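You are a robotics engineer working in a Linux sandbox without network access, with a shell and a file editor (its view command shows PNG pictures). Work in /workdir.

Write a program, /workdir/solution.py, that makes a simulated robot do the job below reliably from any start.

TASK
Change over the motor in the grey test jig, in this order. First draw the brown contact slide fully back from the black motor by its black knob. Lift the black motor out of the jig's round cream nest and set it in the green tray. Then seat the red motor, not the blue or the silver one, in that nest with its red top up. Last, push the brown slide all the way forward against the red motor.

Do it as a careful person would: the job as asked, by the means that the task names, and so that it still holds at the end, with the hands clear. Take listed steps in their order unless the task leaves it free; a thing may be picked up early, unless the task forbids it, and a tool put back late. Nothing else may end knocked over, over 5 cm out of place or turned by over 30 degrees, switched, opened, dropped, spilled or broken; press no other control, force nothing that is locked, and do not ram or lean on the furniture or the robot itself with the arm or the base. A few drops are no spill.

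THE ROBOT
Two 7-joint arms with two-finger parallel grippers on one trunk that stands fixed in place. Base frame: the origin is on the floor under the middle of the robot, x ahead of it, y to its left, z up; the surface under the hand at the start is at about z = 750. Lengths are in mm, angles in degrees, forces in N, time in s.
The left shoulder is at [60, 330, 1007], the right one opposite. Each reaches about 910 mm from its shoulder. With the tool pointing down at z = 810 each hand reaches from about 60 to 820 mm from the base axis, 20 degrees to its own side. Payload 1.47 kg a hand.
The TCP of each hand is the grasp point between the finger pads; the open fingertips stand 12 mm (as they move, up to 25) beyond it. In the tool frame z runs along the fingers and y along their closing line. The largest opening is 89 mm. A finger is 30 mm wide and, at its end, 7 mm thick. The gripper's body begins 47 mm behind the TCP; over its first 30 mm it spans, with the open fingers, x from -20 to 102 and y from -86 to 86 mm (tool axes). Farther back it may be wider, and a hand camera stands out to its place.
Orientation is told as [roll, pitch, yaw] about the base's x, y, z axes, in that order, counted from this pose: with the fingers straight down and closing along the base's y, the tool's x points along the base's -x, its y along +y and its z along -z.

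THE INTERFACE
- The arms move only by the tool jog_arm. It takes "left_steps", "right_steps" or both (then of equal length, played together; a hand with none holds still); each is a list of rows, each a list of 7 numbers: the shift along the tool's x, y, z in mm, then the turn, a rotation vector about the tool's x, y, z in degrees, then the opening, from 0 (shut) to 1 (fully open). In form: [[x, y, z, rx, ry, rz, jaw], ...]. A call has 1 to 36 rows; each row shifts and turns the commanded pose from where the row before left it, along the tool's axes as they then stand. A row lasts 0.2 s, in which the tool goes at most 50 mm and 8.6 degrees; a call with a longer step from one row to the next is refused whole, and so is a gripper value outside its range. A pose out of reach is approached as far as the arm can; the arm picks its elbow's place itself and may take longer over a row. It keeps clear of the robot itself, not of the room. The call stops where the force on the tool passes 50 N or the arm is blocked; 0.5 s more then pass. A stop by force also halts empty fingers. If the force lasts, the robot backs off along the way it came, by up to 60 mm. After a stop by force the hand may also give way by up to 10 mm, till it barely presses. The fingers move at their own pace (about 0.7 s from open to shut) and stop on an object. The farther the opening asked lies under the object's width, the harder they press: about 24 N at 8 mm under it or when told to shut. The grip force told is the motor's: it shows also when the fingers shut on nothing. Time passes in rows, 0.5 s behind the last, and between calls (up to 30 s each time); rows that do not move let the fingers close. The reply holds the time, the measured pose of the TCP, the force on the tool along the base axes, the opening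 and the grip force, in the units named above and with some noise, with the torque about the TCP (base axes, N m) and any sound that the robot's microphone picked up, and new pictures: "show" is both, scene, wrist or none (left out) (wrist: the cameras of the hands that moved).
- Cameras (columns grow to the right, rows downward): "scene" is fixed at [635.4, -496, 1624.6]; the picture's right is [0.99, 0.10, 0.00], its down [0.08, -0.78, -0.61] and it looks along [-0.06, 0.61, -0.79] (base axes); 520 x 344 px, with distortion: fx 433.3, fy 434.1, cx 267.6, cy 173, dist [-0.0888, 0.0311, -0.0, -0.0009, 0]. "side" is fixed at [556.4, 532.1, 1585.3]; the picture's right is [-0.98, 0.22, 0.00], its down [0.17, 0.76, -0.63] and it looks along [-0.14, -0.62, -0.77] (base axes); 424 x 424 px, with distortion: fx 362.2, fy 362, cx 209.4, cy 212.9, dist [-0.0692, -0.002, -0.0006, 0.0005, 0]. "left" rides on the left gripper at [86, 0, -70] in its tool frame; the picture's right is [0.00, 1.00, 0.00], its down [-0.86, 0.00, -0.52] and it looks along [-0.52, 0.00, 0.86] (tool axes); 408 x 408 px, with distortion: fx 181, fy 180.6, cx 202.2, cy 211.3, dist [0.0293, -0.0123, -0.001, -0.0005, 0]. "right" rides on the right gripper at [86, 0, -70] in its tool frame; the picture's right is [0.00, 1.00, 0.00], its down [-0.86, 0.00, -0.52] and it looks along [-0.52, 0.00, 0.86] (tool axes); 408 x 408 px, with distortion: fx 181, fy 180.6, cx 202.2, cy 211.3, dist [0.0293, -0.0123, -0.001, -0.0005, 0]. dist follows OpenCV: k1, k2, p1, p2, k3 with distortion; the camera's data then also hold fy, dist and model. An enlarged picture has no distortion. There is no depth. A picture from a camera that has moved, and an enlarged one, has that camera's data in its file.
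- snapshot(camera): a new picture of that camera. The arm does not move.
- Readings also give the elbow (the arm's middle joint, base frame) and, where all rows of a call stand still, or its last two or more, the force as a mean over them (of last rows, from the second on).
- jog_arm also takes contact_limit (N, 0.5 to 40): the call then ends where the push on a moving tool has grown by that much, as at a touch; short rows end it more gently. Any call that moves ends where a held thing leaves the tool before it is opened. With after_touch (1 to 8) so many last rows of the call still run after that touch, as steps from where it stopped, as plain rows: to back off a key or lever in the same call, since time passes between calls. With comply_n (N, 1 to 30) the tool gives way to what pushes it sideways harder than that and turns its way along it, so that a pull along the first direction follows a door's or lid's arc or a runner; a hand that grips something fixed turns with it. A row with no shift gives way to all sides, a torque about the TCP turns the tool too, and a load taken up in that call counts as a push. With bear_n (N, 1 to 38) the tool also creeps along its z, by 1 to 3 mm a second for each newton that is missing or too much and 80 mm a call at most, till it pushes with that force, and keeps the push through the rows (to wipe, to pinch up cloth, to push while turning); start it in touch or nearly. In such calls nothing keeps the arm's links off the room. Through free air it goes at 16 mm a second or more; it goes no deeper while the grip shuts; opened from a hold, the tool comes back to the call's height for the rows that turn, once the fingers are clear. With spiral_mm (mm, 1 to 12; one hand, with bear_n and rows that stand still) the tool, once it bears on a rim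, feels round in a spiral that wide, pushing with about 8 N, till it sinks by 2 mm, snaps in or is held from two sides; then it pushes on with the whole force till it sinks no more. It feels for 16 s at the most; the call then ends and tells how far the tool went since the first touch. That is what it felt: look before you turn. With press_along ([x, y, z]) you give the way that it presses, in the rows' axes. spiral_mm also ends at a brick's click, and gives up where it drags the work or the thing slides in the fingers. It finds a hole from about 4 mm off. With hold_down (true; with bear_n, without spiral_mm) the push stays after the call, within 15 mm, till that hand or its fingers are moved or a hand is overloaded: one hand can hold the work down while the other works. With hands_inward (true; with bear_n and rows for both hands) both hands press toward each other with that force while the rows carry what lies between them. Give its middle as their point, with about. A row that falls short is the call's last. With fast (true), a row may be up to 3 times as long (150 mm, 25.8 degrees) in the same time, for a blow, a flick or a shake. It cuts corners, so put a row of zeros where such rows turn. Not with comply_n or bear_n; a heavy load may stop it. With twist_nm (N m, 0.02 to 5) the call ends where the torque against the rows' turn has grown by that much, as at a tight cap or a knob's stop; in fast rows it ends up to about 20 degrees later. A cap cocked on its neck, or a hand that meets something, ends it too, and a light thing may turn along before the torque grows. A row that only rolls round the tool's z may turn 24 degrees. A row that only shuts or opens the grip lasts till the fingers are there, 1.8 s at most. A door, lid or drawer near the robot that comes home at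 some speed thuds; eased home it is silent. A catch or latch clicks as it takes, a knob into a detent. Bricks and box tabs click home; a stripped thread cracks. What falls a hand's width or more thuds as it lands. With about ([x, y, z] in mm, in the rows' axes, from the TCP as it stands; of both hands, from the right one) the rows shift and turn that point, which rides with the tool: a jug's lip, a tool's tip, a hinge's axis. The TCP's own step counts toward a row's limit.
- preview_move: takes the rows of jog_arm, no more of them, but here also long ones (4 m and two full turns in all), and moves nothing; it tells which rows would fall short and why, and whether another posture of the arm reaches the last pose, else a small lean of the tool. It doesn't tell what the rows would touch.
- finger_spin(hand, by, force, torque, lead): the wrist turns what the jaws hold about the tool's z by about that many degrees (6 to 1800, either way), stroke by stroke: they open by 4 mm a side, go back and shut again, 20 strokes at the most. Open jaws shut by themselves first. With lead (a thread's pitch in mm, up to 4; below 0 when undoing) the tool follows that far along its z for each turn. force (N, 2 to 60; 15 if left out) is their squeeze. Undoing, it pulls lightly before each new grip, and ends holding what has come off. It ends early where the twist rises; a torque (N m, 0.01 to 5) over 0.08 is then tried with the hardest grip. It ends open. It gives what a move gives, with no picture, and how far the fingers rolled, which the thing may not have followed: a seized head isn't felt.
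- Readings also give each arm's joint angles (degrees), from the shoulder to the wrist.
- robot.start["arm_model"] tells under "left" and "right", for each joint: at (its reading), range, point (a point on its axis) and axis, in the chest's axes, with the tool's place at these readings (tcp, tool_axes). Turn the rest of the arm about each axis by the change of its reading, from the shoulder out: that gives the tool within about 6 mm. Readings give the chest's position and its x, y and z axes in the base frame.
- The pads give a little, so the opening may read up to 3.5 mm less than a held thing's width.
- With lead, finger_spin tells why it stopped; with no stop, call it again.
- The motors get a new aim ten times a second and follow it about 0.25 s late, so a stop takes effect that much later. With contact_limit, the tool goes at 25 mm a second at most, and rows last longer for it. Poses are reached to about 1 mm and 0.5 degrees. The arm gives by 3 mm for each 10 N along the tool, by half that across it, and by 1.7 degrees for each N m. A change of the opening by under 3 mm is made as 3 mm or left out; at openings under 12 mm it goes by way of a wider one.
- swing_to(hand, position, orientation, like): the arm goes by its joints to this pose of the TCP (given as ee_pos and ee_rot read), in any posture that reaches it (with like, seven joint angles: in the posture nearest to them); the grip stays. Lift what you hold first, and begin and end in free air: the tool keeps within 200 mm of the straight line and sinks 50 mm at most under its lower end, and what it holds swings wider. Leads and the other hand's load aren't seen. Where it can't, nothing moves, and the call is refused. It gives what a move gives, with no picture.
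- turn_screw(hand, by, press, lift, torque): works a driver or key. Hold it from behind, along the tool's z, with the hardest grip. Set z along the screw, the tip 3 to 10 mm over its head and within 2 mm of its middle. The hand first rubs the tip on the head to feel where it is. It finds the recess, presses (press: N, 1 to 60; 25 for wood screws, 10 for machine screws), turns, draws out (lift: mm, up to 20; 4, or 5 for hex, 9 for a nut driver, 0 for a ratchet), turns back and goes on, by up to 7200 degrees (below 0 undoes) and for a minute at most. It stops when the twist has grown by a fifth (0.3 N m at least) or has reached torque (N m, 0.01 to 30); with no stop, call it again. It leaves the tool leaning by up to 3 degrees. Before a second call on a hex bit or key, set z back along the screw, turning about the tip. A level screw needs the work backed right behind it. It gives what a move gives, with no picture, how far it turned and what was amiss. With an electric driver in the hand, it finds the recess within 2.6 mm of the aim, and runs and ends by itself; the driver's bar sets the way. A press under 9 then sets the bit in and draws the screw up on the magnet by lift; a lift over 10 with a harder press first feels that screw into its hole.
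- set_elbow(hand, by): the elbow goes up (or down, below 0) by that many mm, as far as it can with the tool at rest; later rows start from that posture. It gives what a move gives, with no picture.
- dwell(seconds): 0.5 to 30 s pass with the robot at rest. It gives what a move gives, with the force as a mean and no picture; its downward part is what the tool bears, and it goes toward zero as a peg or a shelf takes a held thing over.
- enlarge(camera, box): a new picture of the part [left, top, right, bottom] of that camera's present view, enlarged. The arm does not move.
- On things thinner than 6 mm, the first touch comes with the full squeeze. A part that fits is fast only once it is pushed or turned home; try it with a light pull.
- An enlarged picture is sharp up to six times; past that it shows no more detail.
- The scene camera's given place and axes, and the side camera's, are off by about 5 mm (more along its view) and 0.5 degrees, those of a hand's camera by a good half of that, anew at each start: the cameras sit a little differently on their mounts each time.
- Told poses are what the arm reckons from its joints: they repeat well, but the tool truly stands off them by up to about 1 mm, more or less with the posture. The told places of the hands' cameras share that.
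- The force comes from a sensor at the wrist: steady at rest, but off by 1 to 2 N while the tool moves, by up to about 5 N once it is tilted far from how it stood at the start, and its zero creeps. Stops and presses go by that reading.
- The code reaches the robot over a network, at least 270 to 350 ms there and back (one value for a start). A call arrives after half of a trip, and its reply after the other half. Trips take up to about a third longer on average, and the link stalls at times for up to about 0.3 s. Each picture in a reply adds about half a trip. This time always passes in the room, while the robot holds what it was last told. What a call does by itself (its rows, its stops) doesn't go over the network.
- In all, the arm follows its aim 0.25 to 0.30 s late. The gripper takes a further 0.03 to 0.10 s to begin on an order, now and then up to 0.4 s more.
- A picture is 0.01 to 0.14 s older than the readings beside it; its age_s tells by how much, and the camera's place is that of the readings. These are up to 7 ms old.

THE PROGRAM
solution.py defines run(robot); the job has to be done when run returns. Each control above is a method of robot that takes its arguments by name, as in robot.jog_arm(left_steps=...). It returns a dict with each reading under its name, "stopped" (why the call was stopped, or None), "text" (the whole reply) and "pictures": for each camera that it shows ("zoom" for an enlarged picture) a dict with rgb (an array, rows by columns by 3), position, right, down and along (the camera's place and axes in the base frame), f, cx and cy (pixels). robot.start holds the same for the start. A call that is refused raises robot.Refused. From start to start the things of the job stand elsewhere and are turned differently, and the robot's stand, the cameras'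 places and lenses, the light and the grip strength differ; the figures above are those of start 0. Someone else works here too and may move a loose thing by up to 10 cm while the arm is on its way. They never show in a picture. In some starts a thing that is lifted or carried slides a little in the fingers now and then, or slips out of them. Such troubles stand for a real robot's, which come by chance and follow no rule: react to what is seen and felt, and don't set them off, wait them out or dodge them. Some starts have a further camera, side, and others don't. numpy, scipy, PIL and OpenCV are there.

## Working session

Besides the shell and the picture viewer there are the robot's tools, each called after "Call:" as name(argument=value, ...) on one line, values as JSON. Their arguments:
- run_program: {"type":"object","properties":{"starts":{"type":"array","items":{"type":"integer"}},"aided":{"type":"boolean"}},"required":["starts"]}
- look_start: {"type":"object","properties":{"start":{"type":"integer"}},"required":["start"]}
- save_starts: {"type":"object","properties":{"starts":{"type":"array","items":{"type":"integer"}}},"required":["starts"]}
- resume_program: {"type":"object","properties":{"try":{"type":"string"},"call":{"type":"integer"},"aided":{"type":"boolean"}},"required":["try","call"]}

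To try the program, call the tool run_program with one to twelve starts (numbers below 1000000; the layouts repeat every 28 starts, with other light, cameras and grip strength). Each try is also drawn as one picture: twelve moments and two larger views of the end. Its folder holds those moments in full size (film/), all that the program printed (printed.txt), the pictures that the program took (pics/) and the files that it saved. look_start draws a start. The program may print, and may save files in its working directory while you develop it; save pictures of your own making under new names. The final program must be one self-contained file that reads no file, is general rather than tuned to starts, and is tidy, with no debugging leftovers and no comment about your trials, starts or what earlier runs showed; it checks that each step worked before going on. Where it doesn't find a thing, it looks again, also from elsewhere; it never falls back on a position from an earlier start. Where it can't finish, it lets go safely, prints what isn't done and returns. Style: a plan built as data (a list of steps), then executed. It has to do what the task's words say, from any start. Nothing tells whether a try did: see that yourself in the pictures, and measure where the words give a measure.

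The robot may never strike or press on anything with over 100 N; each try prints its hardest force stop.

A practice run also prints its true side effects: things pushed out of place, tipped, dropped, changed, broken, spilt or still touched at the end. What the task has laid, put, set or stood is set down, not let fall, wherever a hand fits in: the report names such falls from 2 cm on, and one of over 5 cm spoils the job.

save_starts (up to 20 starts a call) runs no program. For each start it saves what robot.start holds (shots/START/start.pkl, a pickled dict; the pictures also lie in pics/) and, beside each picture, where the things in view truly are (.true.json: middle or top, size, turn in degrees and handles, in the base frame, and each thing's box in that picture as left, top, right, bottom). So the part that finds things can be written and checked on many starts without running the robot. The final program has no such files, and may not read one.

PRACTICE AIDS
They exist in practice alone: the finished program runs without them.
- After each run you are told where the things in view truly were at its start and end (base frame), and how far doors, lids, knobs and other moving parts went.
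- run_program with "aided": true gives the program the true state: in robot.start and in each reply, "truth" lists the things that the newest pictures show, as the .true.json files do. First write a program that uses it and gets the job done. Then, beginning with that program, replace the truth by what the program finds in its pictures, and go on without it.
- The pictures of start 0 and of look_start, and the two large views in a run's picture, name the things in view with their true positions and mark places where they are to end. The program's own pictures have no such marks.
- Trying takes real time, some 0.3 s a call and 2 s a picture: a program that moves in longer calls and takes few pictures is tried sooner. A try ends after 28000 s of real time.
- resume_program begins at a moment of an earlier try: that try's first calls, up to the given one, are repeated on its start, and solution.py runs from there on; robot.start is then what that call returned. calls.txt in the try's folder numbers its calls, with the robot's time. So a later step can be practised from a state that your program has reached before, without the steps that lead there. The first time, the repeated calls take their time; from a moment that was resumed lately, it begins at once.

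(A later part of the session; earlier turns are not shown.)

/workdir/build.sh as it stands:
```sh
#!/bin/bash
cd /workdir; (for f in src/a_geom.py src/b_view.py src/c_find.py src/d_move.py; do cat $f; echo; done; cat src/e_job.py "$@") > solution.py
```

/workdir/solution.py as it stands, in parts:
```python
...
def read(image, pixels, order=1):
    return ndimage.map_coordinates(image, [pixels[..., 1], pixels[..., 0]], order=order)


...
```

```bash
cd /workdir && OMP_NUM_THREADS=1 timeout 570 python dev/dry.py 0; cat dev/trace.py dev/truthlog.py dev/tr.py
```

```text
0 [240.  24.] T1 A -1 True[0. 0.] yaw 154 lean 40>-27 A T1 A 5 True | cable 33 rows 326 reach 0 4s
1 [263. -22.] T1 A 2 True[0. 0.] yaw 154 lean 40>-26 15 -45 -90 T1 A 8 True | cable 26 rows 310 reach 0 3s
2 [227. -20.] T1 A -4 True[0. 0.] yaw 152 lean 40>-28 A T1 A 8 True | cable 25 rows 331 reach 0 3s
3 [242. 120.] T1 A 2 True[0. 0.] yaw 166 lean 40>-14 A T1 A 8 True | cable 49 rows 329 reach 0 3s
4 [270. 122.] T1 A 4 True[0. 0.] yaw 164 lean 40>-16 A T1 A 4 True | cable 40 rows 331 reach 0 3s
5 [293. 108.] T1 A -1 True[0. 0.] yaw 165 lean 40>-15 A T1 A 5 True | cable 46 rows 332 reach 0 3s
6 [281. -29.] T1 A -1 True[0. 0.] yaw 154 lean 40>-26 15 -45 -90 T1 A 7 True | cable 22 rows 307 reach 0 3s
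7 [270. 155.] T1 A -1 True[0. 0.] yaw 165 lean 40>-15 -45 15 90 T1 A 7 True | cable 46 rows 316 reach 0 3s
8 [243.  40.] T1 A -2 True[-15.  -0.] yaw 157 lean 40>-23 A T1 A 4 True | cable 50 rows 329 reach 0 3s
9 [316.  -6.] T1 A -28 True[30. 30.] yaw 147 lean 40>-33 15 -45 -90 T1 A 8 True | cable 39 rows 309 reach 0 3s
10 [331.  -3.] T1 A 2 True[ 15. -30.] yaw 156 lean 40>-24 A T1 A 6 True | cable 31 rows 344 reach 0 3s
11 [226. -28.] T1 A 4 True[-15.   0.] yaw 152 lean 40>-28 -15 -45 -90 T1 A 4 True | cable 19 rows 303 reach 0 3s
12 [308.  97.] T1 A 2 True[0. 0.] yaw 162 lean 40>-18 A T1 A 8 True | cable 58 rows 335 reach 0 3s
13 [259.  55.] T1 A -2 True[  0. -15.] yaw 163 lean 40>-17 A T1 A 4 True | cable 66 rows 329 reach 0 3s
14 [292. 120.] T1 A -1 True[0. 0.] yaw 158 lean 40>-22 A T1 A 5 True | cable 36 rows 332 reach 0 3s
15 [290.  59.] T1 A 2 True[0. 0.] yaw 164 lean 40>-16 A T1 A 8 True | cable 54 rows 331 reach 0 3s
16 [250. 146.] T1 A -2 True[0. 0.] yaw 166 lean 40>-14 -75 15 90 T1 A 4 True | cable 35 rows 326 reach 0 3s
17 [342.  24.] T1 A -4 True[0. 0.] yaw 163 lean 40>-17 60 -15 -90 T1 A 12 True | cable 39 rows 320 reach 0 3s
18 [226.  -1.] T1 A -2 True[ -0. -15.] yaw 152 lean 40>-28 -0 -45 -90 T1 A 4 True | cable 30 rows 297 reach 0 3s
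19 [250. 102.] T1 A 2 True[0. 0.] yaw 166 lean 40>-15 A T1 A 8 True | cable 56 rows 329 reach 0 3s
20 [225. -23.] T1 A -2 True[-0. 15.] yaw 156 lean 40>-24 0 -45 -90 T1 A 4 True | cable 29 rows 298 reach 0 3s
21 [230.  63.] T1 A 2 True[0. 0.] yaw 154 lean 40>-26 A T1 A 8 True | cable 69 rows 327 reach 0 3s
22 [278.  75.] T1 A -1 True[0. 0.] yaw 162 lean 40>-18 A T1 A 5 True | cable 72 rows 329 reach 0 3s
23 [254. -20.] T1 A 2 True[0. 0.] yaw 150 lean 40>-30 15 -45 -90 T1 A 8 True | cable 23 rows 301 reach 0 3s
24 [235.  75.] T1 A 4 True[0. 0.] yaw 158 lean 40>-22 A T1 A 4 True | cable 73 rows 328 reach 0 3s
25 [252.  12.] T1 A 2 True[0. 0.] yaw 151 lean 40>-29 15 -45 -90 T1 A 8 True | cable 37 rows 301 reach 0 3s
26 [227.  12.] T1 A 2 True[0. 0.] yaw 157 lean 40>-23 A T1 A 8 True | cable 40 rows 323 reach 0 3s
27 [299.  72.] T1 A 2 True[0. 0.] yaw 157 lean 40>-23 A T1 A 8 True | cable 61 rows 334 reach 0 3s


# ---- dev trace
import pickle as _pk
np.set_printoptions(precision=1,suppress=True,linewidth=200)
_LOG=open('trace.txt','w')
def _p(*a): print(*a,file=_LOG,flush=True)
def _d(v):
    if isinstance(v,Frame):
        if v.p.ndim>1: return '..'
        return '<%s z>%.0f/%.1f x>%.0f>'%(v.p,azimuth(v.R[:,2]),angle_between(v.R[:,2],UP),azimuth(v.R[:,0]))
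    if isinstance(v,(tuple,)): return '('+' '.join(map(_d,v))+')'
    if isinstance(v,(float,np.floating)): return '%.2f'%v
    if isinstance(v,(str,bool,int,np.ndarray,type(None))): return str(v)[:110]
    return '..'
def _wrap(owner,name,pre=False):
    f=owner[name] if isinstance(owner,dict) else getattr(owner,name)
    def g(*a,**k):
        if pre: _p('>',name,_d(a))
        try: r=f(*a,**k)
        except Exception as e: _p(name,'raised',repr(e)[:200]); raise
        h=a[0]
        _p(name,'' if pre else _d(a),'->',_d(r),('at '+_d(h.pose)+' gap %s F %s t %s'%(h.gap,h._f,h._t)) if isinstance(h,Hand) else '')
        return r
    if isinstance(owner,dict): owner[name]=g
    else: setattr(owner,name,g)
_note=Hand.note
def _n(s,r):
    _note(s,r); s._f=r[s.side+'_force']; s._t=r['clock']; s._j=r[s.side+'_joint angles']
    if r.get('stopped') and 'as was asked' not in r['stopped']: _p('STOP',s.side,r['stopped'],_d(s.pose),s._j)
Hand.note=_n
for _m in ('feel','grip','can_reach'): _wrap(Hand,_m)
for _m in ('pick_up','carry'): _wrap(Job,_m,True)
for _m in ('choose_way',): _wrap(Job,_m)
for _m in ('fit_jig','fit_slide','measure_tray','measure_motor'): _wrap(globals(),_m)
_cnt=[0]; _truth=[None]
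def _keep(name):
    f=globals()[name]
    def g(views,*a):
        _cnt[0]+=1; vs=views if isinstance(views,list) else [views]
        pk=lambda x:('F',x.p,x.R) if isinstance(x,Frame) else ('Room',x.jig.p,x.jig.R,x.blocks) if isinstance(x,Room) else x if isinstance(x,(str,np.ndarray,float,tuple)) else None
        _pk.dump(dict(pics=[v._pic for v in vs],gaps=[v._gap for v in vs],on_tool=pk(vs[0].camera.on_tool),error=vs[0].camera.error,args=[pk(x) for x in a],truth=_truth[0]),open('k%02d_%s.pkl'%(_cnt[0],name),'wb'))
        _p('k%02d'%_cnt[0],name)
        return f(views,*a)
    globals()[name]=g
_vi=View.__init__
def _v(s,pic,cam,gap): _vi(s,pic,cam,gap); s._pic=pic; s._gap=gap
View.__init__=_v
for _m in ('measure_motor','spot_motors','measure_tray','fit_jig','fit_slide'): _keep(_m)

# ---- dev: compare with the truth
_run0=run
def _near(p):
    c=[t for t in (_truth[0] or []) if t['name']=='motor rotor']
    return min(c,key=lambda t:np.linalg.norm(t['centre']-p)) if c else None
def _cmp(tag,r,mid=None):
    t=_near(mid if r is None else r.p)
    if t: _p('   '+tag,t['centre'],t['axis'],'' if r is None else 'err %s ang %.0f'%(r.world(20*UP)-t['centre'],angle_between(r.R[:,2],t['axis'])))
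_carry0=Job.carry
def _carry1(s,colour,held,goal):
    _carry0(s,colour,held,goal); s.snapshot(); _cmp('TRUE held',s.left.pose.then(held))
Job.carry=_carry1
_mm=measure_motor
def measure_motor(v,room,mid,*a):
    r=_mm(v,room,mid,*a); _cmp('TRUE',r,mid); return r
def run(robot):
    global _rng
    _rng=np.random.default_rng(int(abs(robot.start['left_ee_pos'][0]*1e4+robot.start['pictures']['scene']['position'][0]*10)))
    class R:
        def __getattr__(s,n):
            f=getattr(robot,n)
            if n not in('enlarge','snapshot'): return f
            def g(**k):
                r=f(**k); T=r.get('truth') or []; _truth[0]=T['things'] if isinstance(T,dict) else T; return r
            return g
    _run0(R())
import sys,re
for d in sys.argv[1:]:
    print('==',d); k=''; prev=''; nf=0; out=[]
    for l in open('/workdir/runs/%s/trace.txt'%d):
        l=re.sub(r'\s+',' ',l.strip()); l=re.sub(r'(\d)\.\d*(?=[ \]>,)]|$)',r'\1',l) if not l.startswith(('TRUE','feel')) else l; l=l.replace('[ ','[').replace(' ]',']')
        if re.match(r'k\d',l): k=l.split()[0]; continue
        if l.startswith('measure_motor'): out.append(k+' M '+l.split('->')[1])
        elif l.startswith('TRUE'):
            l=l.replace('.0,',',').replace('.0]',']')
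            m=re.search(r'err \[(.*)\] ang (\d+)',l)
            if not m or max(abs(float(x)) for x in m[1].split())>2.5 or int(m[2])>6: out[-1]+=' '+l
        elif l.startswith('can_reach'): nf+='False' in l
        elif l.startswith('choose_way'): out.append('  way(%d refused) '%nf+l.split('->')[-1][:110]); nf=0
        elif l.startswith('feel') and ('6.00)' in l or '4.00)' in l): out[-1]+=' feel '+l.split('->')[1].split()[0]
        elif l.startswith('grip (.. 20'): out[-1]+=' gap '+l.split('gap')[1].split()[0]
        elif l.startswith('fit_held'):
            a=re.findall(r'<(\[[^\]]*\]) z>[-\d]*/(\d+)',l); out[-1]+=' %s held %s>%s q%s'%(k,'/'.join(a[1]),'/'.join(a[2]),'')
        elif l.startswith(('STOP','PRACTICE','FAIL')): out.append('  '+l.replace('the commanded pose is now the measured one','')[:190])
    for a,b in zip(['']*2+out,out):
        print(b)
```

```bash
cd /workdir && ./build.sh dev/trace.py && python -c "import ast;ast.parse(open('solution.py').read())"
```

```text
(no output)
```

Call:
run_program(starts=[421,422,426,431,440,443,429,430,437,427])

```text
start 421: the program ran to its end; ended at 224 s after 94 calls; force stops 0; side effects: none; picture: runs/013_start421/film.png
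truly, at the start (base frame, mm): run test jig contact slide middle [565.0, -80.0, 815.0], slid to 36.0 (shut 0.0, open 36.0); nutless brushless motor middle [546.0, -30.0, 802.0], turned -90.0 degrees; tested motor tray top [828.0, -52.0, 754.0], turned 117.0 degrees; nutless brushless motor middle [416.0, 135.0, 758.0], turned -96.0 degrees; run test jig nest top [565.0, -30.0, 797.0], turned -90.0 degrees; run test jig throttle dial middle [460.0, -190.0, 798.0], turned to 0.0 degrees (shut 0.0, open 150.0); motor rotor middle [435.0, 133.0, 774.0], turned to 0.0 degrees (shut 0.0, open 360.0); spare test lead middle [767.0, -260.0, 1117.0], turned -90.0 degrees; spare test lead middle [767.0, -290.0, 1107.0], turned -90.0 degrees; motor rotor middle [524.0, 129.0, 774.0], turned to 0.0 degrees (shut 0.0, open 360.0); motor rotor middle [565.0, -30.0, 817.0], turned to 0.0 degrees (shut 0.0, open 360.0); untested motor tray middle [460.0, 162.0, 757.0], turned -90.0 degrees; spare test lead middle [767.0, -320.0, 1097.0], turned -90.0 degrees; motor rotor middle [522.0, 192.0, 774.0], turned to 0.0 degrees (shut 0.0, open 360.0); spare test lead middle [767.0, -350.0, 1087.0], turned -90.0 degrees; nutless brushless motor middle [505.0, 127.0, 758.0], turned -85.0 degrees
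truly, at the end (base frame, mm): run test jig contact slide middle [565.0, -80.0, 815.0], slid to 36.0 (shut 0.0, open 36.0); nutless brushless motor middle [808.0, -56.0, 759.0], turned -76.0 degrees; tested motor tray top [828.0, -52.0, 754.0], turned 117.0 degrees; nutless brushless motor middle [547.0, -30.0, 802.0], turned -89.0 degrees; run test jig nest top [565.0, -30.0, 797.0], turned -90.0 degrees; motor rotor middle [522.0, 192.0, 774.0], turned to 0.0 degrees (shut 0.0, open 360.0); untested motor tray middle [460.0, 162.0, 757.0], turned -90.0 degrees; nutless brushless motor middle [503.0, 192.0, 758.0], turned -91.0 degrees; motor rotor middle [524.0, 129.0, 774.0], turned to 0.0 degrees (shut 0.0, open 360.0); nutless brushless motor middle [505.0, 127.0, 758.0], turned -85.0 degrees; motor tray pack middle [508.0, 400.0, 715.0], turned -90.0 degrees; clip lead middle [382.0, -397.0, 729.0]; clip lead middle [371.0, -382.0, 726.0]; clip lead middle [362.0, -370.0, 725.0]; run test jig throttle dial middle [460.0, -190.0, 798.0], turned to 0.0 degrees (shut 0.0, open 150.0); motor rotor middle [566.0, -30.0, 817.0], turned to -0.2 degrees (shut 0.0, open 360.0)
truly, parts that move: run test jig contact slide slides from 0 (shut) to 36 (open) mm: 36 at the start, -0 to 36 on the way, 36 at the end; run test jig throttle dial turns from 0 (shut) to 150 (open) degrees: 0 at the start, 0 to 0 on the way, 0 at the end; motor rotor turns from 0 (shut) to 360 (open) degrees: 0 at the start, 0 to 0 on the way, 0 at the end; motor rotor turns from 0 (shut) to 360 (open) degrees: 0 at the start, 0 to 0 on the way, 0 at the end; motor rotor turns from 0 (shut) to 360 (open) degrees: 0 at the start, 0 to 0 on the way, 0 at the end; motor rotor turns from 0 (shut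) to 360 (open) degrees: 0 at the start, 0 to 0 on the way, 0 at the end; motor rotor turns from 0 (shut) to 360 (open) degrees: 0 at the start, 0 to 0 on the way, 0 at the end; motor rotor turns from 0 (shut) to 360 (open) degrees: -0.4 at the start, -0.4 to -0.4 on the way, -0.4 at the end
Done: find the jig
Done: draw the slide back
Done: set the black motor in the green tray
Done: seat the red motor in the nest
Done: push the slide forward
Done: take the hands clear

start 422: the program ran to its end; ended at 225 s after 94 calls; force stops 0; side effects: none; picture: runs/013_start422/film.png
truly, at the start (base frame, mm): run test jig contact slide middle [565.0, -80.0, 815.0], slid to 36.0 (shut 0.0, open 36.0); nutless brushless motor middle [546.0, -30.0, 802.0], turned -90.0 degrees; tested motor tray top [792.0, -50.0, 754.0], turned 77.0 degrees; nutless brushless motor middle [416.0, 135.0, 758.0], turned -96.0 degrees; run test jig nest top [565.0, -30.0, 797.0], turned -90.0 degrees; motor rotor middle [435.0, 133.0, 774.0], turned to 0.0 degrees (shut 0.0, open 360.0); run test jig throttle dial middle [460.0, -190.0, 798.0], turned to 0.0 degrees (shut 0.0, open 150.0); motor rotor middle [524.0, 129.0, 774.0], turned to 0.0 degrees (shut 0.0, open 360.0); motor rotor middle [522.0, 192.0, 774.0], turned to 0.0 degrees (shut 0.0, open 360.0); untested motor tray middle [460.0, 162.0, 757.0], turned -90.0 degrees; nutless brushless motor middle [505.0, 127.0, 758.0], turned -85.0 degrees; nutless brushless motor middle [503.0, 192.0, 758.0], turned -91.0 degrees; motor rotor middle [565.0, -30.0, 817.0], turned to 0.0 degrees (shut 0.0, open 360.0); spare test lead middle [767.0, -260.0, 1117.0], turned -90.0 degrees; spare test lead middle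 [767.0, -290.0, 1107.0], turned -90.0 degrees; spare test lead middle [767.0, -320.0, 1097.0], turned -90.0 degrees
truly, at the end (base frame, mm): run test jig contact slide middle [565.0, -80.0, 815.0], slid to 36.0 (shut 0.0, open 36.0); nutless brushless motor middle [771.0, -48.0, 759.0], turned -86.0 degrees; tested motor tray top [792.0, -50.0, 754.0], turned 77.0 degrees; nutless brushless motor middle [547.0, -29.0, 802.0], turned -91.0 degrees; run test jig nest top [565.0, -30.0, 797.0], turned -90.0 degrees; motor rotor middle [522.0, 192.0, 774.0], turned to 0.0 degrees (shut 0.0, open 360.0); untested motor tray middle [460.0, 162.0, 757.0], turned -90.0 degrees; nutless brushless motor middle [503.0, 192.0, 758.0], turned -91.0 degrees; motor rotor middle [524.0, 129.0, 774.0], turned to 0.0 degrees (shut 0.0, open 360.0); nutless brushless motor middle [505.0, 127.0, 758.0], turned -85.0 degrees; motor tray pack middle [508.0, 400.0, 715.0], turned -90.0 degrees; clip lead middle [382.0, -397.0, 729.0]; clip lead middle [371.0, -382.0, 726.0]; clip lead middle [362.0, -370.0, 725.0]; run test jig throttle dial middle [460.0, -190.0, 798.0], turned to 0.0 degrees (shut 0.0, open 150.0); motor rotor middle [566.0, -30.0, 817.0], turned to -0.8 degrees (shut 0.0, open 360.0)
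truly, parts that move: run test jig contact slide slides from 0 (shut) to 36 (open) mm: 36 at the start, -0 to 36 on the way, 36 at the end; motor rotor turns from 0 (shut) to 360 (open) degrees: 0 at the start, 0 to 0 on the way, 0 at the end; run test jig throttle dial turns from 0 (shut) to 150 (open) degrees: 0 at the start, 0 to 0 on the way, 0 at the end; motor rotor turns from 0 (shut) to 360 (open) degrees: 0 at the start, 0 to 0 on the way, 0 at the end; motor rotor turns from 0 (shut) to 360 (open) degrees: 0 at the start, 0 to 0 on the way, 0 at the end; motor rotor turns from 0 (shut) to 360 (open) degrees: 0 at the start, -0.3 to 0 on the way, -0.3 at the end; motor rotor turns from 0 (shut) to 360 (open) degrees: 0.1 at the start, 0.1 to 0.1 on the way, 0.1 at the end; motor rotor turns from 0 (shut) to 360 (open) degrees: 0.1 at the start, 0.1 to 0.1 on the way, 0.1 at the end
Done: find the jig
Done: draw the slide back
Done: set the black motor in the green tray
Done: seat the red motor in the nest
Done: push the slide forward
Done: take the hands clear

start 426: the program ran to its end; ended at 226 s after 94 calls; force stops 0; side effects: none; picture: runs/013_start426/film.png
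truly, at the start (base frame, mm): run test jig contact slide middle [565.0, -30.0, 815.0], slid to 36.0 (shut 0.0, open 36.0); nutless brushless motor middle [546.0, 20.0, 802.0], turned -90.0 degrees; tested motor tray top [846.0, -9.0, 754.0], turned -26.0 degrees; nutless brushless motor middle [416.0, 185.0, 758.0], turned -96.0 degrees; run test jig nest top [565.0, 20.0, 797.0], turned -90.0 degrees; run test jig throttle dial middle [460.0, -140.0, 798.0], turned to 0.0 degrees (shut 0.0, open 150.0); motor rotor middle [435.0, 183.0, 774.0], turned to 0.0 degrees (shut 0.0, open 360.0); motor rotor middle [524.0, 179.0, 774.0], turned to 0.0 degrees (shut 0.0, open 360.0); motor rotor middle [522.0, 242.0, 774.0], turned to 0.0 degrees (shut 0.0, open 360.0); untested motor tray middle [460.0, 212.0, 757.0], turned -90.0 degrees; motor rotor middle [565.0, 20.0, 817.0], turned to 0.0 degrees (shut 0.0, open 360.0); nutless brushless motor middle [505.0, 177.0, 758.0], turned -85.0 degrees; nutless brushless motor middle [503.0, 242.0, 758.0], turned -91.0 degrees; spare test lead middle [767.0, -210.0, 1117.0], turned -90.0 degrees; spare test lead middle [767.0, -240.0, 1107.0], turned -90.0 degrees; spare test lead middle [767.0, -270.0, 1097.0], turned -90.0 degrees
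truly, at the end (base frame, mm): run test jig contact slide middle [565.0, -30.0, 815.0], slid to 36.0 (shut 0.0, open 36.0); nutless brushless motor middle [828.0, -7.0, 759.0], turned -85.0 degrees; tested motor tray top [846.0, -9.0, 754.0], turned -26.0 degrees; nutless brushless motor middle [547.0, 21.0, 802.0], turned -94.0 degrees; run test jig nest top [565.0, 20.0, 797.0], turned -90.0 degrees; untested motor tray middle [460.0, 212.0, 757.0], turned -90.0 degrees; motor rotor middle [522.0, 242.0, 774.0], turned to -0.0 degrees (shut 0.0, open 360.0); motor rotor middle [524.0, 179.0, 774.0], turned to -0.0 degrees (shut 0.0, open 360.0); nutless brushless motor middle [503.0, 242.0, 758.0], turned -91.0 degrees; nutless brushless motor middle [505.0, 177.0, 758.0], turned -85.0 degrees; clip lead middle [382.0, -347.0, 729.0]; clip lead middle [371.0, -332.0, 726.0]; motor tray pack middle [508.0, 450.0, 715.0], turned -90.0 degrees; clip lead middle [362.0, -320.0, 725.0]; motor rotor middle [566.0, 19.0, 817.0], turned to -0.6 degrees (shut 0.0, open 360.0); run test jig throttle dial middle [460.0, -140.0, 798.0], turned to 0.0 degrees (shut 0.0, open 150.0)
truly, parts that move: run test jig contact slide slides from 0 (shut) to 36 (open) mm: 36 at the start, -0 to 36 on the way, 36 at the end; run test jig throttle dial turns from 0 (shut) to 150 (open) degrees: 0 at the start, 0 to 0 on the way, 0 at the end; motor rotor turns from 0 (shut) to 360 (open) degrees: 0 at the start, 0 to 0 on the way, 0 at the end; motor rotor turns from 0 (shut) to 360 (open) degrees: 0 at the start, 0 to 0 on the way, -0 at the end; motor rotor turns from 0 (shut) to 360 (open) degrees: 0 at the start, 0 to 0 on the way, -0 at the end; motor rotor turns from 0 (shut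) to 360 (open) degrees: 0 at the start, 0 to 0.1 on the way, 0.1 at the end; motor rotor turns from 0 (shut) to 360 (open) degrees: 0.1 at the start, -0 to 0.1 on the way, -0 at the end; motor rotor turns from 0 (shut) to 360 (open) degrees: 0.7 at the start, 0.7 to 0.7 on the way, 0.7 at the end
Done: find the jig
Done: draw the slide back
Done: set the black motor in the green tray
Done: seat the red motor in the nest
Done: push the slide forward
Done: take the hands clear

start 431: the program ran to its end; ended at 295 s after 128 calls; force stops 0; side effects: none; picture: runs/013_start431/film.png
truly, at the start (base frame, mm): run test jig contact slide middle [615.0, -80.0, 815.0], slid to 36.0 (shut 0.0, open 36.0); nutless brushless motor middle [596.0, -30.0, 802.0], turned -90.0 degrees; tested motor tray top [841.0, -58.0, 754.0], turned -20.0 degrees; nutless brushless motor middle [466.0, 135.0, 758.0], turned -96.0 degrees; run test jig nest top [615.0, -30.0, 797.0], turned -90.0 degrees; run test jig throttle dial middle [510.0, -190.0, 798.0], turned to 0.0 degrees (shut 0.0, open 150.0); motor rotor middle [485.0, 133.0, 774.0], turned to 0.0 degrees (shut 0.0, open 360.0); clip lead middle [412.0, -370.0, 725.0]; clip lead middle [421.0, -382.0, 726.0]; clip lead middle [432.0, -397.0, 729.0]; untested motor tray middle [510.0, 162.0, 757.0], turned -90.0 degrees; motor rotor middle [572.0, 192.0, 774.0], turned to 0.0 degrees (shut 0.0, open 360.0); motor rotor middle [574.0, 129.0, 774.0], turned to 0.0 degrees (shut 0.0, open 360.0); spare test lead middle [817.0, -320.0, 1097.0], turned -90.0 degrees; spare test lead middle [817.0, -290.0, 1107.0], turned -90.0 degrees; nutless brushless motor middle [553.0, 192.0, 758.0], turned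 -91.0 degrees
truly, at the end (base frame, mm): run test jig contact slide middle [615.0, -80.0, 815.0], slid to 36.0 (shut 0.0, open 36.0); nutless brushless motor middle [808.0, -52.0, 759.0], turned -81.0 degrees; tested motor tray top [841.0, -58.0, 754.0], turned -20.0 degrees; nutless brushless motor middle [597.0, -30.0, 802.0], turned -92.0 degrees; run test jig nest top [615.0, -30.0, 797.0], turned -90.0 degrees; untested motor tray middle [510.0, 162.0, 757.0], turned -90.0 degrees; motor rotor middle [572.0, 192.0, 774.0], turned to -0.0 degrees (shut 0.0, open 360.0); nutless brushless motor middle [553.0, 192.0, 758.0], turned -91.0 degrees; motor rotor middle [574.0, 129.0, 774.0], turned to -0.0 degrees (shut 0.0, open 360.0); nutless brushless motor middle [555.0, 127.0, 758.0], turned -85.0 degrees; motor tray pack middle [558.0, 400.0, 715.0], turned -90.0 degrees; clip lead middle [412.0, -370.0, 725.0]; clip lead middle [421.0, -382.0, 726.0]; clip lead middle [432.0, -397.0, 729.0]; run test jig throttle dial middle [510.0, -190.0, 798.0], turned to 0.0 degrees (shut 0.0, open 150.0); motor rotor middle [616.0, -31.0, 817.0], turned to 6.4 degrees (shut 0.0, open 360.0)
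truly, parts that move: run test jig contact slide slides from 0 (shut) to 36 (open) mm: 36 at the start, -0 to 36 on the way, 36 at the end; run test jig throttle dial turns from 0 (shut) to 150 (open) degrees: 0 at the start, 0 to 0 on the way, 0 at the end; motor rotor turns from 0 (shut) to 360 (open) degrees: 0 at the start, 0 to 0 on the way, 0 at the end; motor rotor turns from 0 (shut) to 360 (open) degrees: 0 at the start, 0 to 0 on the way, -0 at the end; motor rotor turns from 0 (shut) to 360 (open) degrees: 0 at the start, 0 to 0 on the way, -0 at the end; motor rotor turns from 0 (shut) to 360 (open) degrees: 0 at the start, 0 to 0.1 on the way, 0.1 at the end; motor rotor turns from 0 (shut) to 360 (open) degrees: 0.1 at the start, 0.1 to 4.3 on the way, 4.3 at the end; motor rotor turns from 0 (shut) to 360 (open) degrees: 0.1 at the start, 0.1 to 0.1 on the way, 0.1 at the end
Done: find the jig
Done: draw the slide back
Done: set the black motor in the green tray
  the left hand's move ended early: stopped in row 11 (left hand): the held thing left the tool; the commanded pose is now the measured one
  the left hand's move ended early: stopped in row 12 (left hand): the held thing left the tool; the commanded pose is now the measured one
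Done: seat the red motor in the nest
Done: push the slide forward
Done: take the hands clear

start 440: the program ran to its end; ended at 223 s after 94 calls; force stops 0; side effects: none; picture: runs/013_start440/film.png
truly, at the start (base frame, mm): run test jig contact slide middle [615.0, -80.0, 815.0], slid to 36.0 (shut 0.0, open 36.0); nutless brushless motor middle [596.0, -30.0, 802.0], turned -90.0 degrees; tested motor tray top [840.0, -53.0, 754.0], turned 36.0 degrees; nutless brushless motor middle [466.0, 135.0, 758.0], turned -96.0 degrees; run test jig nest top [615.0, -30.0, 797.0], turned -90.0 degrees; motor rotor middle [485.0, 133.0, 774.0], turned to 0.0 degrees (shut 0.0, open 360.0); untested motor tray middle [510.0, 162.0, 757.0], turned -90.0 degrees; motor rotor middle [572.0, 192.0, 774.0], turned to 0.0 degrees (shut 0.0, open 360.0); motor rotor middle [574.0, 129.0, 774.0], turned to 0.0 degrees (shut 0.0, open 360.0); nutless brushless motor middle [553.0, 192.0, 758.0], turned -91.0 degrees; run test jig throttle dial middle [510.0, -190.0, 798.0], turned to 0.0 degrees (shut 0.0, open 150.0); nutless brushless motor middle [555.0, 127.0, 758.0], turned -85.0 degrees; motor rotor middle [615.0, -30.0, 817.0], turned to 0.0 degrees (shut 0.0, open 360.0); motor tray pack middle [558.0, 400.0, 715.0], turned -90.0 degrees; clip lead middle [412.0, -370.0, 725.0]; clip lead middle [421.0, -382.0, 726.0]
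truly, at the end (base frame, mm): run test jig contact slide middle [615.0, -80.0, 815.0], slid to 36.0 (shut 0.0, open 36.0); nutless brushless motor middle [814.0, -39.0, 759.0], turned -87.0 degrees; tested motor tray top [840.0, -53.0, 754.0], turned 36.0 degrees; nutless brushless motor middle [597.0, -31.0, 802.0], turned -90.0 degrees; run test jig nest top [615.0, -30.0, 797.0], turned -90.0 degrees; untested motor tray middle [510.0, 162.0, 757.0], turned -90.0 degrees; motor rotor middle [572.0, 192.0, 774.0], turned to -0.0 degrees (shut 0.0, open 360.0); nutless brushless motor middle [553.0, 192.0, 758.0], turned -91.0 degrees; motor rotor middle [574.0, 129.0, 774.0], turned to -0.0 degrees (shut 0.0, open 360.0); nutless brushless motor middle [555.0, 127.0, 758.0], turned -85.0 degrees; motor tray pack middle [558.0, 400.0, 715.0], turned -90.0 degrees; clip lead middle [412.0, -370.0, 725.0]; clip lead middle [421.0, -382.0, 726.0]; clip lead middle [432.0, -397.0, 729.0]; run test jig throttle dial middle [510.0, -190.0, 798.0], turned to 0.0 degrees (shut 0.0, open 150.0); motor rotor middle [615.0, -31.0, 817.0], turned to -0.8 degrees (shut 0.0, open 360.0)
truly, parts that move: run test jig contact slide slides from 0 (shut) to 36 (open) mm: 36 at the start, -0 to 36 on the way, 36 at the end; motor rotor turns from 0 (shut) to 360 (open) degrees: 0 at the start, 0 to 0 on the way, 0 at the end; motor rotor turns from 0 (shut) to 360 (open) degrees: 0 at the start, 0 to 0 on the way, -0 at the end; motor rotor turns from 0 (shut) to 360 (open) degrees: 0 at the start, 0 to 0 on the way, -0 at the end; run test jig throttle dial turns from 0 (shut) to 150 (open) degrees: 0 at the start, 0 to 0 on the way, 0 at the end; motor rotor turns from 0 (shut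) to 360 (open) degrees: 0 at the start, 0 to 0 on the way, 0 at the end; motor rotor turns from 0 (shut) to 360 (open) degrees: -0.1 at the start, -0.8 to -0.1 on the way, -0.8 at the end; motor rotor turns from 0 (shut) to 360 (open) degrees: -0 at the start, -0 to -0 on the way, -0 at the end
Done: find the jig
Done: draw the slide back
Done: set the black motor in the green tray
Done: seat the red motor in the nest
Done: push the slide forward
Done: take the hands clear

start 443: the program ran to its end; ended at 326 s after 136 calls; force stops 0; side effects: none; picture: runs/013_start443/film.png
truly, at the start (base frame, mm): run test jig contact slide middle [565.0, -80.0, 815.0], slid to 36.0 (shut 0.0, open 36.0); nutless brushless motor middle [546.0, -30.0, 802.0], turned -90.0 degrees; tested motor tray top [819.0, -50.0, 754.0], turned 158.0 degrees; nutless brushless motor middle [416.0, 135.0, 758.0], turned -96.0 degrees; run test jig nest top [565.0, -30.0, 797.0], turned -90.0 degrees; run test jig throttle dial middle [460.0, -190.0, 798.0], turned to 0.0 degrees (shut 0.0, open 150.0); motor rotor middle [565.0, -30.0, 817.0], turned to 0.0 degrees (shut 0.0, open 360.0); motor rotor middle [435.0, 133.0, 774.0], turned to 0.0 degrees (shut 0.0, open 360.0); clip lead middle [362.0, -370.0, 725.0]; clip lead middle [371.0, -382.0, 726.0]; untested motor tray middle [460.0, 162.0, 757.0], turned -90.0 degrees; clip lead middle [382.0, -397.0, 729.0]; motor rotor middle [524.0, 129.0, 774.0], turned to 0.0 degrees (shut 0.0, open 360.0); motor rotor middle [522.0, 192.0, 774.0], turned to 0.0 degrees (shut 0.0, open 360.0); spare test lead middle [767.0, -260.0, 1117.0], turned -90.0 degrees; spare test lead middle [767.0, -290.0, 1107.0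], turned -90.0 degrees
truly, at the end (base frame, mm): run test jig contact slide middle [565.0, -80.0, 815.0], slid to 36.0 (shut 0.0, open 36.0); nutless brushless motor middle [789.0, -28.0, 759.0], turned -131.0 degrees; tested motor tray top [817.0, -50.0, 754.0], turned 158.0 degrees; nutless brushless motor middle [548.0, -29.0, 802.0], turned -92.0 degrees; run test jig nest top [565.0, -30.0, 797.0], turned -90.0 degrees; motor rotor middle [522.0, 192.0, 774.0], turned to 0.0 degrees (shut 0.0, open 360.0); untested motor tray middle [460.0, 162.0, 757.0], turned -90.0 degrees; nutless brushless motor middle [503.0, 192.0, 758.0], turned -91.0 degrees; motor rotor middle [524.0, 129.0, 774.0], turned to 0.0 degrees (shut 0.0, open 360.0); nutless brushless motor middle [505.0, 127.0, 758.0], turned -85.0 degrees; motor tray pack middle [508.0, 400.0, 715.0], turned -90.0 degrees; clip lead middle [382.0, -397.0, 729.0]; clip lead middle [371.0, -382.0, 726.0]; clip lead middle [362.0, -370.0, 725.0]; run test jig throttle dial middle [460.0, -190.0, 798.0], turned to 0.0 degrees (shut 0.0, open 150.0); motor rotor middle [566.0, -30.0, 817.0], turned to 1.0 degrees (shut 0.0, open 360.0)
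truly, parts that move: run test jig contact slide slides from 0 (shut) to 36 (open) mm: 36 at the start, -0 to 36 on the way, 36 at the end; run test jig throttle dial turns from 0 (shut) to 150 (open) degrees: 0 at the start, 0 to 0 on the way, 0 at the end; motor rotor turns from 0 (shut) to 360 (open) degrees: 0 at the start, 0 to 0 on the way, 0 at the end; motor rotor turns from 0 (shut) to 360 (open) degrees: 0 at the start, 0 to 0 on the way, 0 at the end; motor rotor turns from 0 (shut) to 360 (open) degrees: 0 at the start, 0 to 0 on the way, 0 at the end; motor rotor turns from 0 (shut) to 360 (open) degrees: 0 at the start, 0 to 0 on the way, 0 at the end; motor rotor turns from 0 (shut) to 360 (open) degrees: 0 at the start, 0 to 0 on the way, 0 at the end; motor rotor turns from 0 (shut) to 360 (open) degrees: 0.5 at the start, 0.5 to 0.5 on the way, 0.5 at the end
Done: find the jig
Done: draw the slide back
  the left hand's move ended early: stopped in row 7 (left hand): the held thing left the tool; the commanded pose is now the measured one
Done: set the black motor in the green tray
Done: seat the red motor in the nest
Done: push the slide forward
Done: take the hands clear

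start 429: the program ran to its end; ended at 224 s after 94 calls; force stops 0; side effects: none; picture: runs/013_start429/film.png
truly, at the start (base frame, mm): run test jig contact slide middle [565.0, -80.0, 815.0], slid to 36.0 (shut 0.0, open 36.0); nutless brushless motor middle [546.0, -30.0, 802.0], turned -90.0 degrees; tested motor tray top [881.0, -36.0, 754.0], turned 102.0 degrees; nutless brushless motor middle [416.0, 135.0, 758.0], turned -96.0 degrees; run test jig nest top [565.0, -30.0, 797.0], turned -90.0 degrees; motor rotor middle [435.0, 133.0, 774.0], turned to 0.0 degrees (shut 0.0, open 360.0); motor rotor middle [522.0, 192.0, 774.0], turned to 0.0 degrees (shut 0.0, open 360.0); untested motor tray middle [460.0, 162.0, 757.0], turned -90.0 degrees; motor rotor middle [524.0, 129.0, 774.0], turned to 0.0 degrees (shut 0.0, open 360.0); nutless brushless motor middle [503.0, 192.0, 758.0], turned -91.0 degrees; nutless brushless motor middle [505.0, 127.0, 758.0], turned -85.0 degrees; run test jig throttle dial middle [460.0, -190.0, 798.0], turned to 0.0 degrees (shut 0.0, open 150.0); motor rotor middle [565.0, -30.0, 817.0], turned to 0.0 degrees (shut 0.0, open 360.0); motor tray pack middle [508.0, 400.0, 715.0], turned -90.0 degrees; spare test lead middle [767.0, -260.0, 1117.0], turned -90.0 degrees; spare test lead middle [767.0, -290.0, 1107.0], turned -90.0 degrees
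truly, at the end (base frame, mm): run test jig contact slide middle [565.0, -80.0, 815.0], slid to 36.0 (shut 0.0, open 36.0); nutless brushless motor middle [837.0, 2.0, 759.0], turned -81.0 degrees; tested motor tray top [881.0, -36.0, 754.0], turned 102.0 degrees; nutless brushless motor middle [547.0, -29.0, 802.0], turned -93.0 degrees; run test jig nest top [565.0, -30.0, 797.0], turned -90.0 degrees; motor rotor middle [522.0, 192.0, 774.0], turned to -0.0 degrees (shut 0.0, open 360.0); untested motor tray middle [460.0, 162.0, 757.0], turned -90.0 degrees; nutless brushless motor middle [503.0, 192.0, 758.0], turned -91.0 degrees; motor rotor middle [524.0, 129.0, 774.0], turned to -0.0 degrees (shut 0.0, open 360.0); nutless brushless motor middle [505.0, 127.0, 758.0], turned -85.0 degrees; motor tray pack middle [508.0, 400.0, 715.0], turned -90.0 degrees; clip lead middle [382.0, -397.0, 729.0]; clip lead middle [371.0, -382.0, 726.0]; clip lead middle [362.0, -370.0, 725.0]; run test jig throttle dial middle [460.0, -190.0, 798.0], turned to 0.0 degrees (shut 0.0, open 150.0); motor rotor middle [566.0, -30.0, 817.0], turned to 1.9 degrees (shut 0.0, open 360.0)
truly, parts that move: run test jig contact slide slides from 0 (shut) to 36 (open) mm: 36 at the start, -0 to 36 on the way, 36 at the end; motor rotor turns from 0 (shut) to 360 (open) degrees: 0 at the start, 0 to 0 on the way, 0 at the end; motor rotor turns from 0 (shut) to 360 (open) degrees: 0 at the start, 0 to 0 on the way, -0 at the end; motor rotor turns from 0 (shut) to 360 (open) degrees: 0 at the start, 0 to 0 on the way, -0 at the end; run test jig throttle dial turns from 0 (shut) to 150 (open) degrees: 0 at the start, 0 to 0 on the way, 0 at the end; motor rotor turns from 0 (shut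) to 360 (open) degrees: 0 at the start, 0 to 0 on the way, 0 at the end; motor rotor turns from 0 (shut) to 360 (open) degrees: 0.4 at the start, 0.4 to 0.4 on the way, 0.4 at the end; motor rotor turns from 0 (shut) to 360 (open) degrees: 0.4 at the start, 0.4 to 0.4 on the way, 0.4 at the end
Done: find the jig
Done: draw the slide back
Done: set the black motor in the green tray
Done: seat the red motor in the nest
Done: push the slide forward
Done: take the hands clear

start 430: the program ran to its end; ended at 227 s after 94 calls; force stops 0; side effects: none; picture: runs/013_start430/film.png
truly, at the start (base frame, mm): run test jig contact slide middle [515.0, -130.0, 815.0], slid to 36.0 (shut 0.0, open 36.0); nutless brushless motor middle [496.0, -80.0, 802.0], turned -90.0 degrees; tested motor tray top [846.0, -83.0, 754.0], turned -174.0 degrees; nutless brushless motor middle [366.0, 85.0, 758.0], turned -96.0 degrees; run test jig nest top [515.0, -80.0, 797.0], turned -90.0 degrees; motor rotor middle [385.0, 83.0, 774.0], turned to 0.0 degrees (shut 0.0, open 360.0); motor rotor middle [474.0, 79.0, 774.0], turned to 0.0 degrees (shut 0.0, open 360.0); motor rotor middle [515.0, -80.0, 817.0], turned to 0.0 degrees (shut 0.0, open 360.0); run test jig throttle dial middle [410.0, -240.0, 798.0], turned to 0.0 degrees (shut 0.0, open 150.0); motor rotor middle [472.0, 142.0, 774.0], turned to 0.0 degrees (shut 0.0, open 360.0); untested motor tray middle [410.0, 112.0, 757.0], turned -90.0 degrees; nutless brushless motor middle [455.0, 77.0, 758.0], turned -85.0 degrees; nutless brushless motor middle [453.0, 142.0, 758.0], turned -91.0 degrees; spare test lead middle [717.0, -310.0, 1117.0], turned -90.0 degrees; spare test lead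 middle [717.0, -340.0, 1107.0], turned -90.0 degrees; spare test lead middle [717.0, -370.0, 1097.0], turned -90.0 degrees
truly, at the end (base frame, mm): run test jig contact slide middle [515.0, -130.0, 815.0], slid to 36.0 (shut 0.0, open 36.0); nutless brushless motor middle [808.0, -59.0, 759.0], turned -70.0 degrees; tested motor tray top [846.0, -83.0, 754.0], turned -174.0 degrees; nutless brushless motor middle [496.0, -81.0, 802.0], turned -89.0 degrees; run test jig nest top [515.0, -80.0, 797.0], turned -90.0 degrees; motor rotor middle [472.0, 142.0, 774.0], turned to 0.0 degrees (shut 0.0, open 360.0); motor tray pack middle [458.0, 350.0, 715.0], turned -90.0 degrees; nutless brushless motor middle [453.0, 142.0, 758.0], turned -91.0 degrees; untested motor tray middle [410.0, 112.0, 757.0], turned -90.0 degrees; motor rotor middle [474.0, 79.0, 774.0], turned to 0.0 degrees (shut 0.0, open 360.0); run test jig throttle dial middle [410.0, -240.0, 798.0], turned to 0.0 degrees (shut 0.0, open 150.0); nutless brushless motor middle [455.0, 77.0, 758.0], turned -85.0 degrees; clip lead middle [332.0, -447.0, 729.0]; clip lead middle [312.0, -420.0, 725.0]; clip lead middle [321.0, -432.0, 726.0]; motor rotor middle [515.0, -81.0, 817.0], turned to -0.6 degrees (shut 0.0, open 360.0)
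truly, parts that move: run test jig contact slide slides from 0 (shut) to 36 (open) mm: 36 at the start, -0 to 36 on the way, 36 at the end; motor rotor turns from 0 (shut) to 360 (open) degrees: 0 at the start, 0 to 0 on the way, 0 at the end; motor rotor turns from 0 (shut) to 360 (open) degrees: 0 at the start, 0 to 0 on the way, 0 at the end; motor rotor turns from 0 (shut) to 360 (open) degrees: 0 at the start, -0.1 to 0 on the way, -0.1 at the end; run test jig throttle dial turns from 0 (shut) to 150 (open) degrees: 0 at the start, 0 to 0 on the way, 0 at the end; motor rotor turns from 0 (shut) to 360 (open) degrees: 0 at the start, 0 to 0 on the way, 0 at the end; motor rotor turns from 0 (shut) to 360 (open) degrees: 0.1 at the start, 0.1 to 0.1 on the way, 0.1 at the end; motor rotor turns from 0 (shut) to 360 (open) degrees: 0.1 at the start, 0.1 to 0.1 on the way, 0.1 at the end
Done: find the jig
Done: draw the slide back
Done: set the black motor in the green tray
Done: seat the red motor in the nest
Done: push the slide forward
Done: take the hands clear

start 437: the program ran to its end; ended at 222 s after 94 calls; force stops 0; side effects: none; picture: runs/013_start437/film.png
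truly, at the start (base frame, mm): run test jig contact slide middle [515.0, -30.0, 815.0], slid to 36.0 (shut 0.0, open 36.0); nutless brushless motor middle [496.0, 20.0, 802.0], turned -90.0 degrees; tested motor tray top [857.0, 44.0, 754.0], turned 73.0 degrees; nutless brushless motor middle [366.0, 185.0, 758.0], turned -96.0 degrees; run test jig nest top [515.0, 20.0, 797.0], turned -90.0 degrees; run test jig throttle dial middle [410.0, -140.0, 798.0], turned to 0.0 degrees (shut 0.0, open 150.0); motor rotor middle [385.0, 183.0, 774.0], turned to 0.0 degrees (shut 0.0, open 360.0); motor rotor middle [474.0, 179.0, 774.0], turned to 0.0 degrees (shut 0.0, open 360.0); motor rotor middle [472.0, 242.0, 774.0], turned to 0.0 degrees (shut 0.0, open 360.0); untested motor tray middle [410.0, 212.0, 757.0], turned -90.0 degrees; nutless brushless motor middle [455.0, 177.0, 758.0], turned -85.0 degrees; nutless brushless motor middle [453.0, 242.0, 758.0], turned -91.0 degrees; motor rotor middle [515.0, 20.0, 817.0], turned to 0.0 degrees (shut 0.0, open 360.0); spare test lead middle [717.0, -210.0, 1117.0], turned -90.0 degrees; spare test lead middle [717.0, -240.0, 1107.0], turned -90.0 degrees; spare test lead middle [717.0, -270.0, 1097.0], turned -90.0 degrees
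truly, at the end (base frame, mm): run test jig contact slide middle [515.0, -30.0, 815.0], slid to 36.0 (shut 0.0, open 36.0); nutless brushless motor middle [840.0, 41.0, 759.0], turned -76.0 degrees; tested motor tray top [857.0, 44.0, 754.0], turned 73.0 degrees; nutless brushless motor middle [496.0, 20.0, 802.0], turned -89.0 degrees; run test jig nest top [515.0, 20.0, 797.0], turned -90.0 degrees; motor rotor middle [472.0, 242.0, 774.0], turned to -0.0 degrees (shut 0.0, open 360.0); motor rotor middle [474.0, 179.0, 774.0], turned to -0.0 degrees (shut 0.0, open 360.0); untested motor tray middle [410.0, 212.0, 757.0], turned -90.0 degrees; nutless brushless motor middle [453.0, 242.0, 758.0], turned -91.0 degrees; nutless brushless motor middle [455.0, 177.0, 758.0], turned -85.0 degrees; motor rotor middle [515.0, 20.0, 817.0], turned to -1.8 degrees (shut 0.0, open 360.0); motor tray pack middle [458.0, 450.0, 715.0], turned -90.0 degrees; clip lead middle [332.0, -347.0, 729.0]; clip lead middle [321.0, -332.0, 726.0]; clip lead middle [312.0, -320.0, 725.0]; run test jig throttle dial middle [410.0, -140.0, 798.0], turned to 0.0 degrees (shut 0.0, open 150.0)
truly, parts that move: run test jig contact slide slides from 0 (shut) to 36 (open) mm: 36 at the start, -0 to 36 on the way, 36 at the end; run test jig throttle dial turns from 0 (shut) to 150 (open) degrees: 0 at the start, 0 to 0 on the way, 0 at the end; motor rotor turns from 0 (shut) to 360 (open) degrees: 0 at the start, 0 to 0 on the way, 0 at the end; motor rotor turns from 0 (shut) to 360 (open) degrees: 0 at the start, 0 to 0 on the way, -0 at the end; motor rotor turns from 0 (shut) to 360 (open) degrees: 0 at the start, 0 to 0 on the way, -0 at the end; motor rotor turns from 0 (shut)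 to 360 (open) degrees: 0 at the start, -2 to 0.2 on the way, -1.8 at the end; motor rotor turns from 0 (shut) to 360 (open) degrees: 0.2 at the start, 0.2 to 0.2 on the way, 0.2 at the end; motor rotor turns from 0 (shut) to 360 (open) degrees: 0.2 at the start, 0.2 to 0.2 on the way, 0.2 at the end
Done: find the jig
Done: draw the slide back
Done: set the black motor in the green tray
Done: seat the red motor in the nest
Done: push the slide forward
Done: take the hands clear

start 427: the program ran to its end; ended at 264 s after 108 calls; force stops 0; side effects: none; picture: runs/013_start427/film.png
truly, at the start (base frame, mm): run test jig contact slide middle [565.0, -30.0, 815.0], slid to 36.0 (shut 0.0, open 36.0); nutless brushless motor middle [546.0, 20.0, 802.0], turned -90.0 degrees; tested motor tray top [835.0, 175.0, 754.0], turned 0.0 degrees; nutless brushless motor middle [416.0, 185.0, 758.0], turned -96.0 degrees; run test jig nest top [565.0, 20.0, 797.0], turned -90.0 degrees; motor rotor middle [435.0, 183.0, 774.0], turned to 0.0 degrees (shut 0.0, open 360.0); motor rotor middle [522.0, 242.0, 774.0], turned to 0.0 degrees (shut 0.0, open 360.0); untested motor tray middle [460.0, 212.0, 757.0], turned -90.0 degrees; motor rotor middle [524.0, 179.0, 774.0], turned to 0.0 degrees (shut 0.0, open 360.0); nutless brushless motor middle [503.0, 242.0, 758.0], turned -91.0 degrees; nutless brushless motor middle [505.0, 177.0, 758.0], turned -85.0 degrees; run test jig throttle dial middle [460.0, -140.0, 798.0], turned to 0.0 degrees (shut 0.0, open 150.0); motor rotor middle [565.0, 20.0, 817.0], turned to 0.0 degrees (shut 0.0, open 360.0); motor tray pack middle [508.0, 450.0, 715.0], turned -90.0 degrees; spare test lead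 middle [767.0, -210.0, 1117.0], turned -90.0 degrees; spare test lead middle [767.0, -240.0, 1107.0], turned -90.0 degrees
truly, at the end (base frame, mm): run test jig contact slide middle [565.0, -34.0, 815.0], slid to 32.0 (shut 0.0, open 36.0); nutless brushless motor middle [821.0, 170.0, 759.0], turned -72.0 degrees; tested motor tray top [835.0, 175.0, 754.0], turned 0.0 degrees; nutless brushless motor middle [548.0, 20.0, 802.0], turned -92.0 degrees; run test jig nest top [565.0, 20.0, 797.0], turned -90.0 degrees; untested motor tray middle [460.0, 212.0, 757.0], turned -90.0 degrees; motor rotor middle [522.0, 242.0, 774.0], turned to 0.0 degrees (shut 0.0, open 360.0); motor rotor middle [524.0, 179.0, 774.0], turned to 0.0 degrees (shut 0.0, open 360.0); nutless brushless motor middle [503.0, 242.0, 758.0], turned -91.0 degrees; nutless brushless motor middle [505.0, 177.0, 758.0], turned -85.0 degrees; clip lead middle [382.0, -347.0, 729.0]; clip lead middle [371.0, -332.0, 726.0]; motor tray pack middle [508.0, 450.0, 715.0], turned -90.0 degrees; motor rotor middle [566.0, 20.0, 817.0], turned to 0.5 degrees (shut 0.0, open 360.0); clip lead middle [362.0, -320.0, 725.0]; run test jig throttle dial middle [460.0, -140.0, 798.0], turned to 0.0 degrees (shut 0.0, open 150.0)
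truly, parts that move: run test jig contact slide slides from 0 (shut) to 36 (open) mm: 36 at the start, -0 to 36 on the way, 32 at the end; motor rotor turns from 0 (shut) to 360 (open) degrees: 0 at the start, 0 to 0 on the way, 0 at the end; motor rotor turns from 0 (shut) to 360 (open) degrees: 0 at the start, 0 to 0 on the way, 0 at the end; motor rotor turns from 0 (shut) to 360 (open) degrees: 0 at the start, 0 to 0 on the way, 0 at the end; run test jig throttle dial turns from 0 (shut) to 150 (open) degrees: 0 at the start, 0 to 0 on the way, 0 at the end; motor rotor turns from 0 (shut) to 360 (open) degrees: 0 at the start, 0 to 0 on the way, 0 at the end; motor rotor turns from 0 (shut) to 360 (open) degrees: -0 at the start, -0 to -0 on the way, -0 at the end; motor rotor turns from 0 (shut) to 360 (open) degrees: 0 at the start, 0 to 0 on the way, 0 at the end
Done: find the jig
Done: draw the slide back
Done: set the black motor in the green tray
Done: seat the red motor in the nest
  the right hand's move ended early: out of reach
  the fingers met something over the knob
  the fingers met something over the knob
  the slide is 4 mm from its stop
Not done: push the slide forward; take the hands clear
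```

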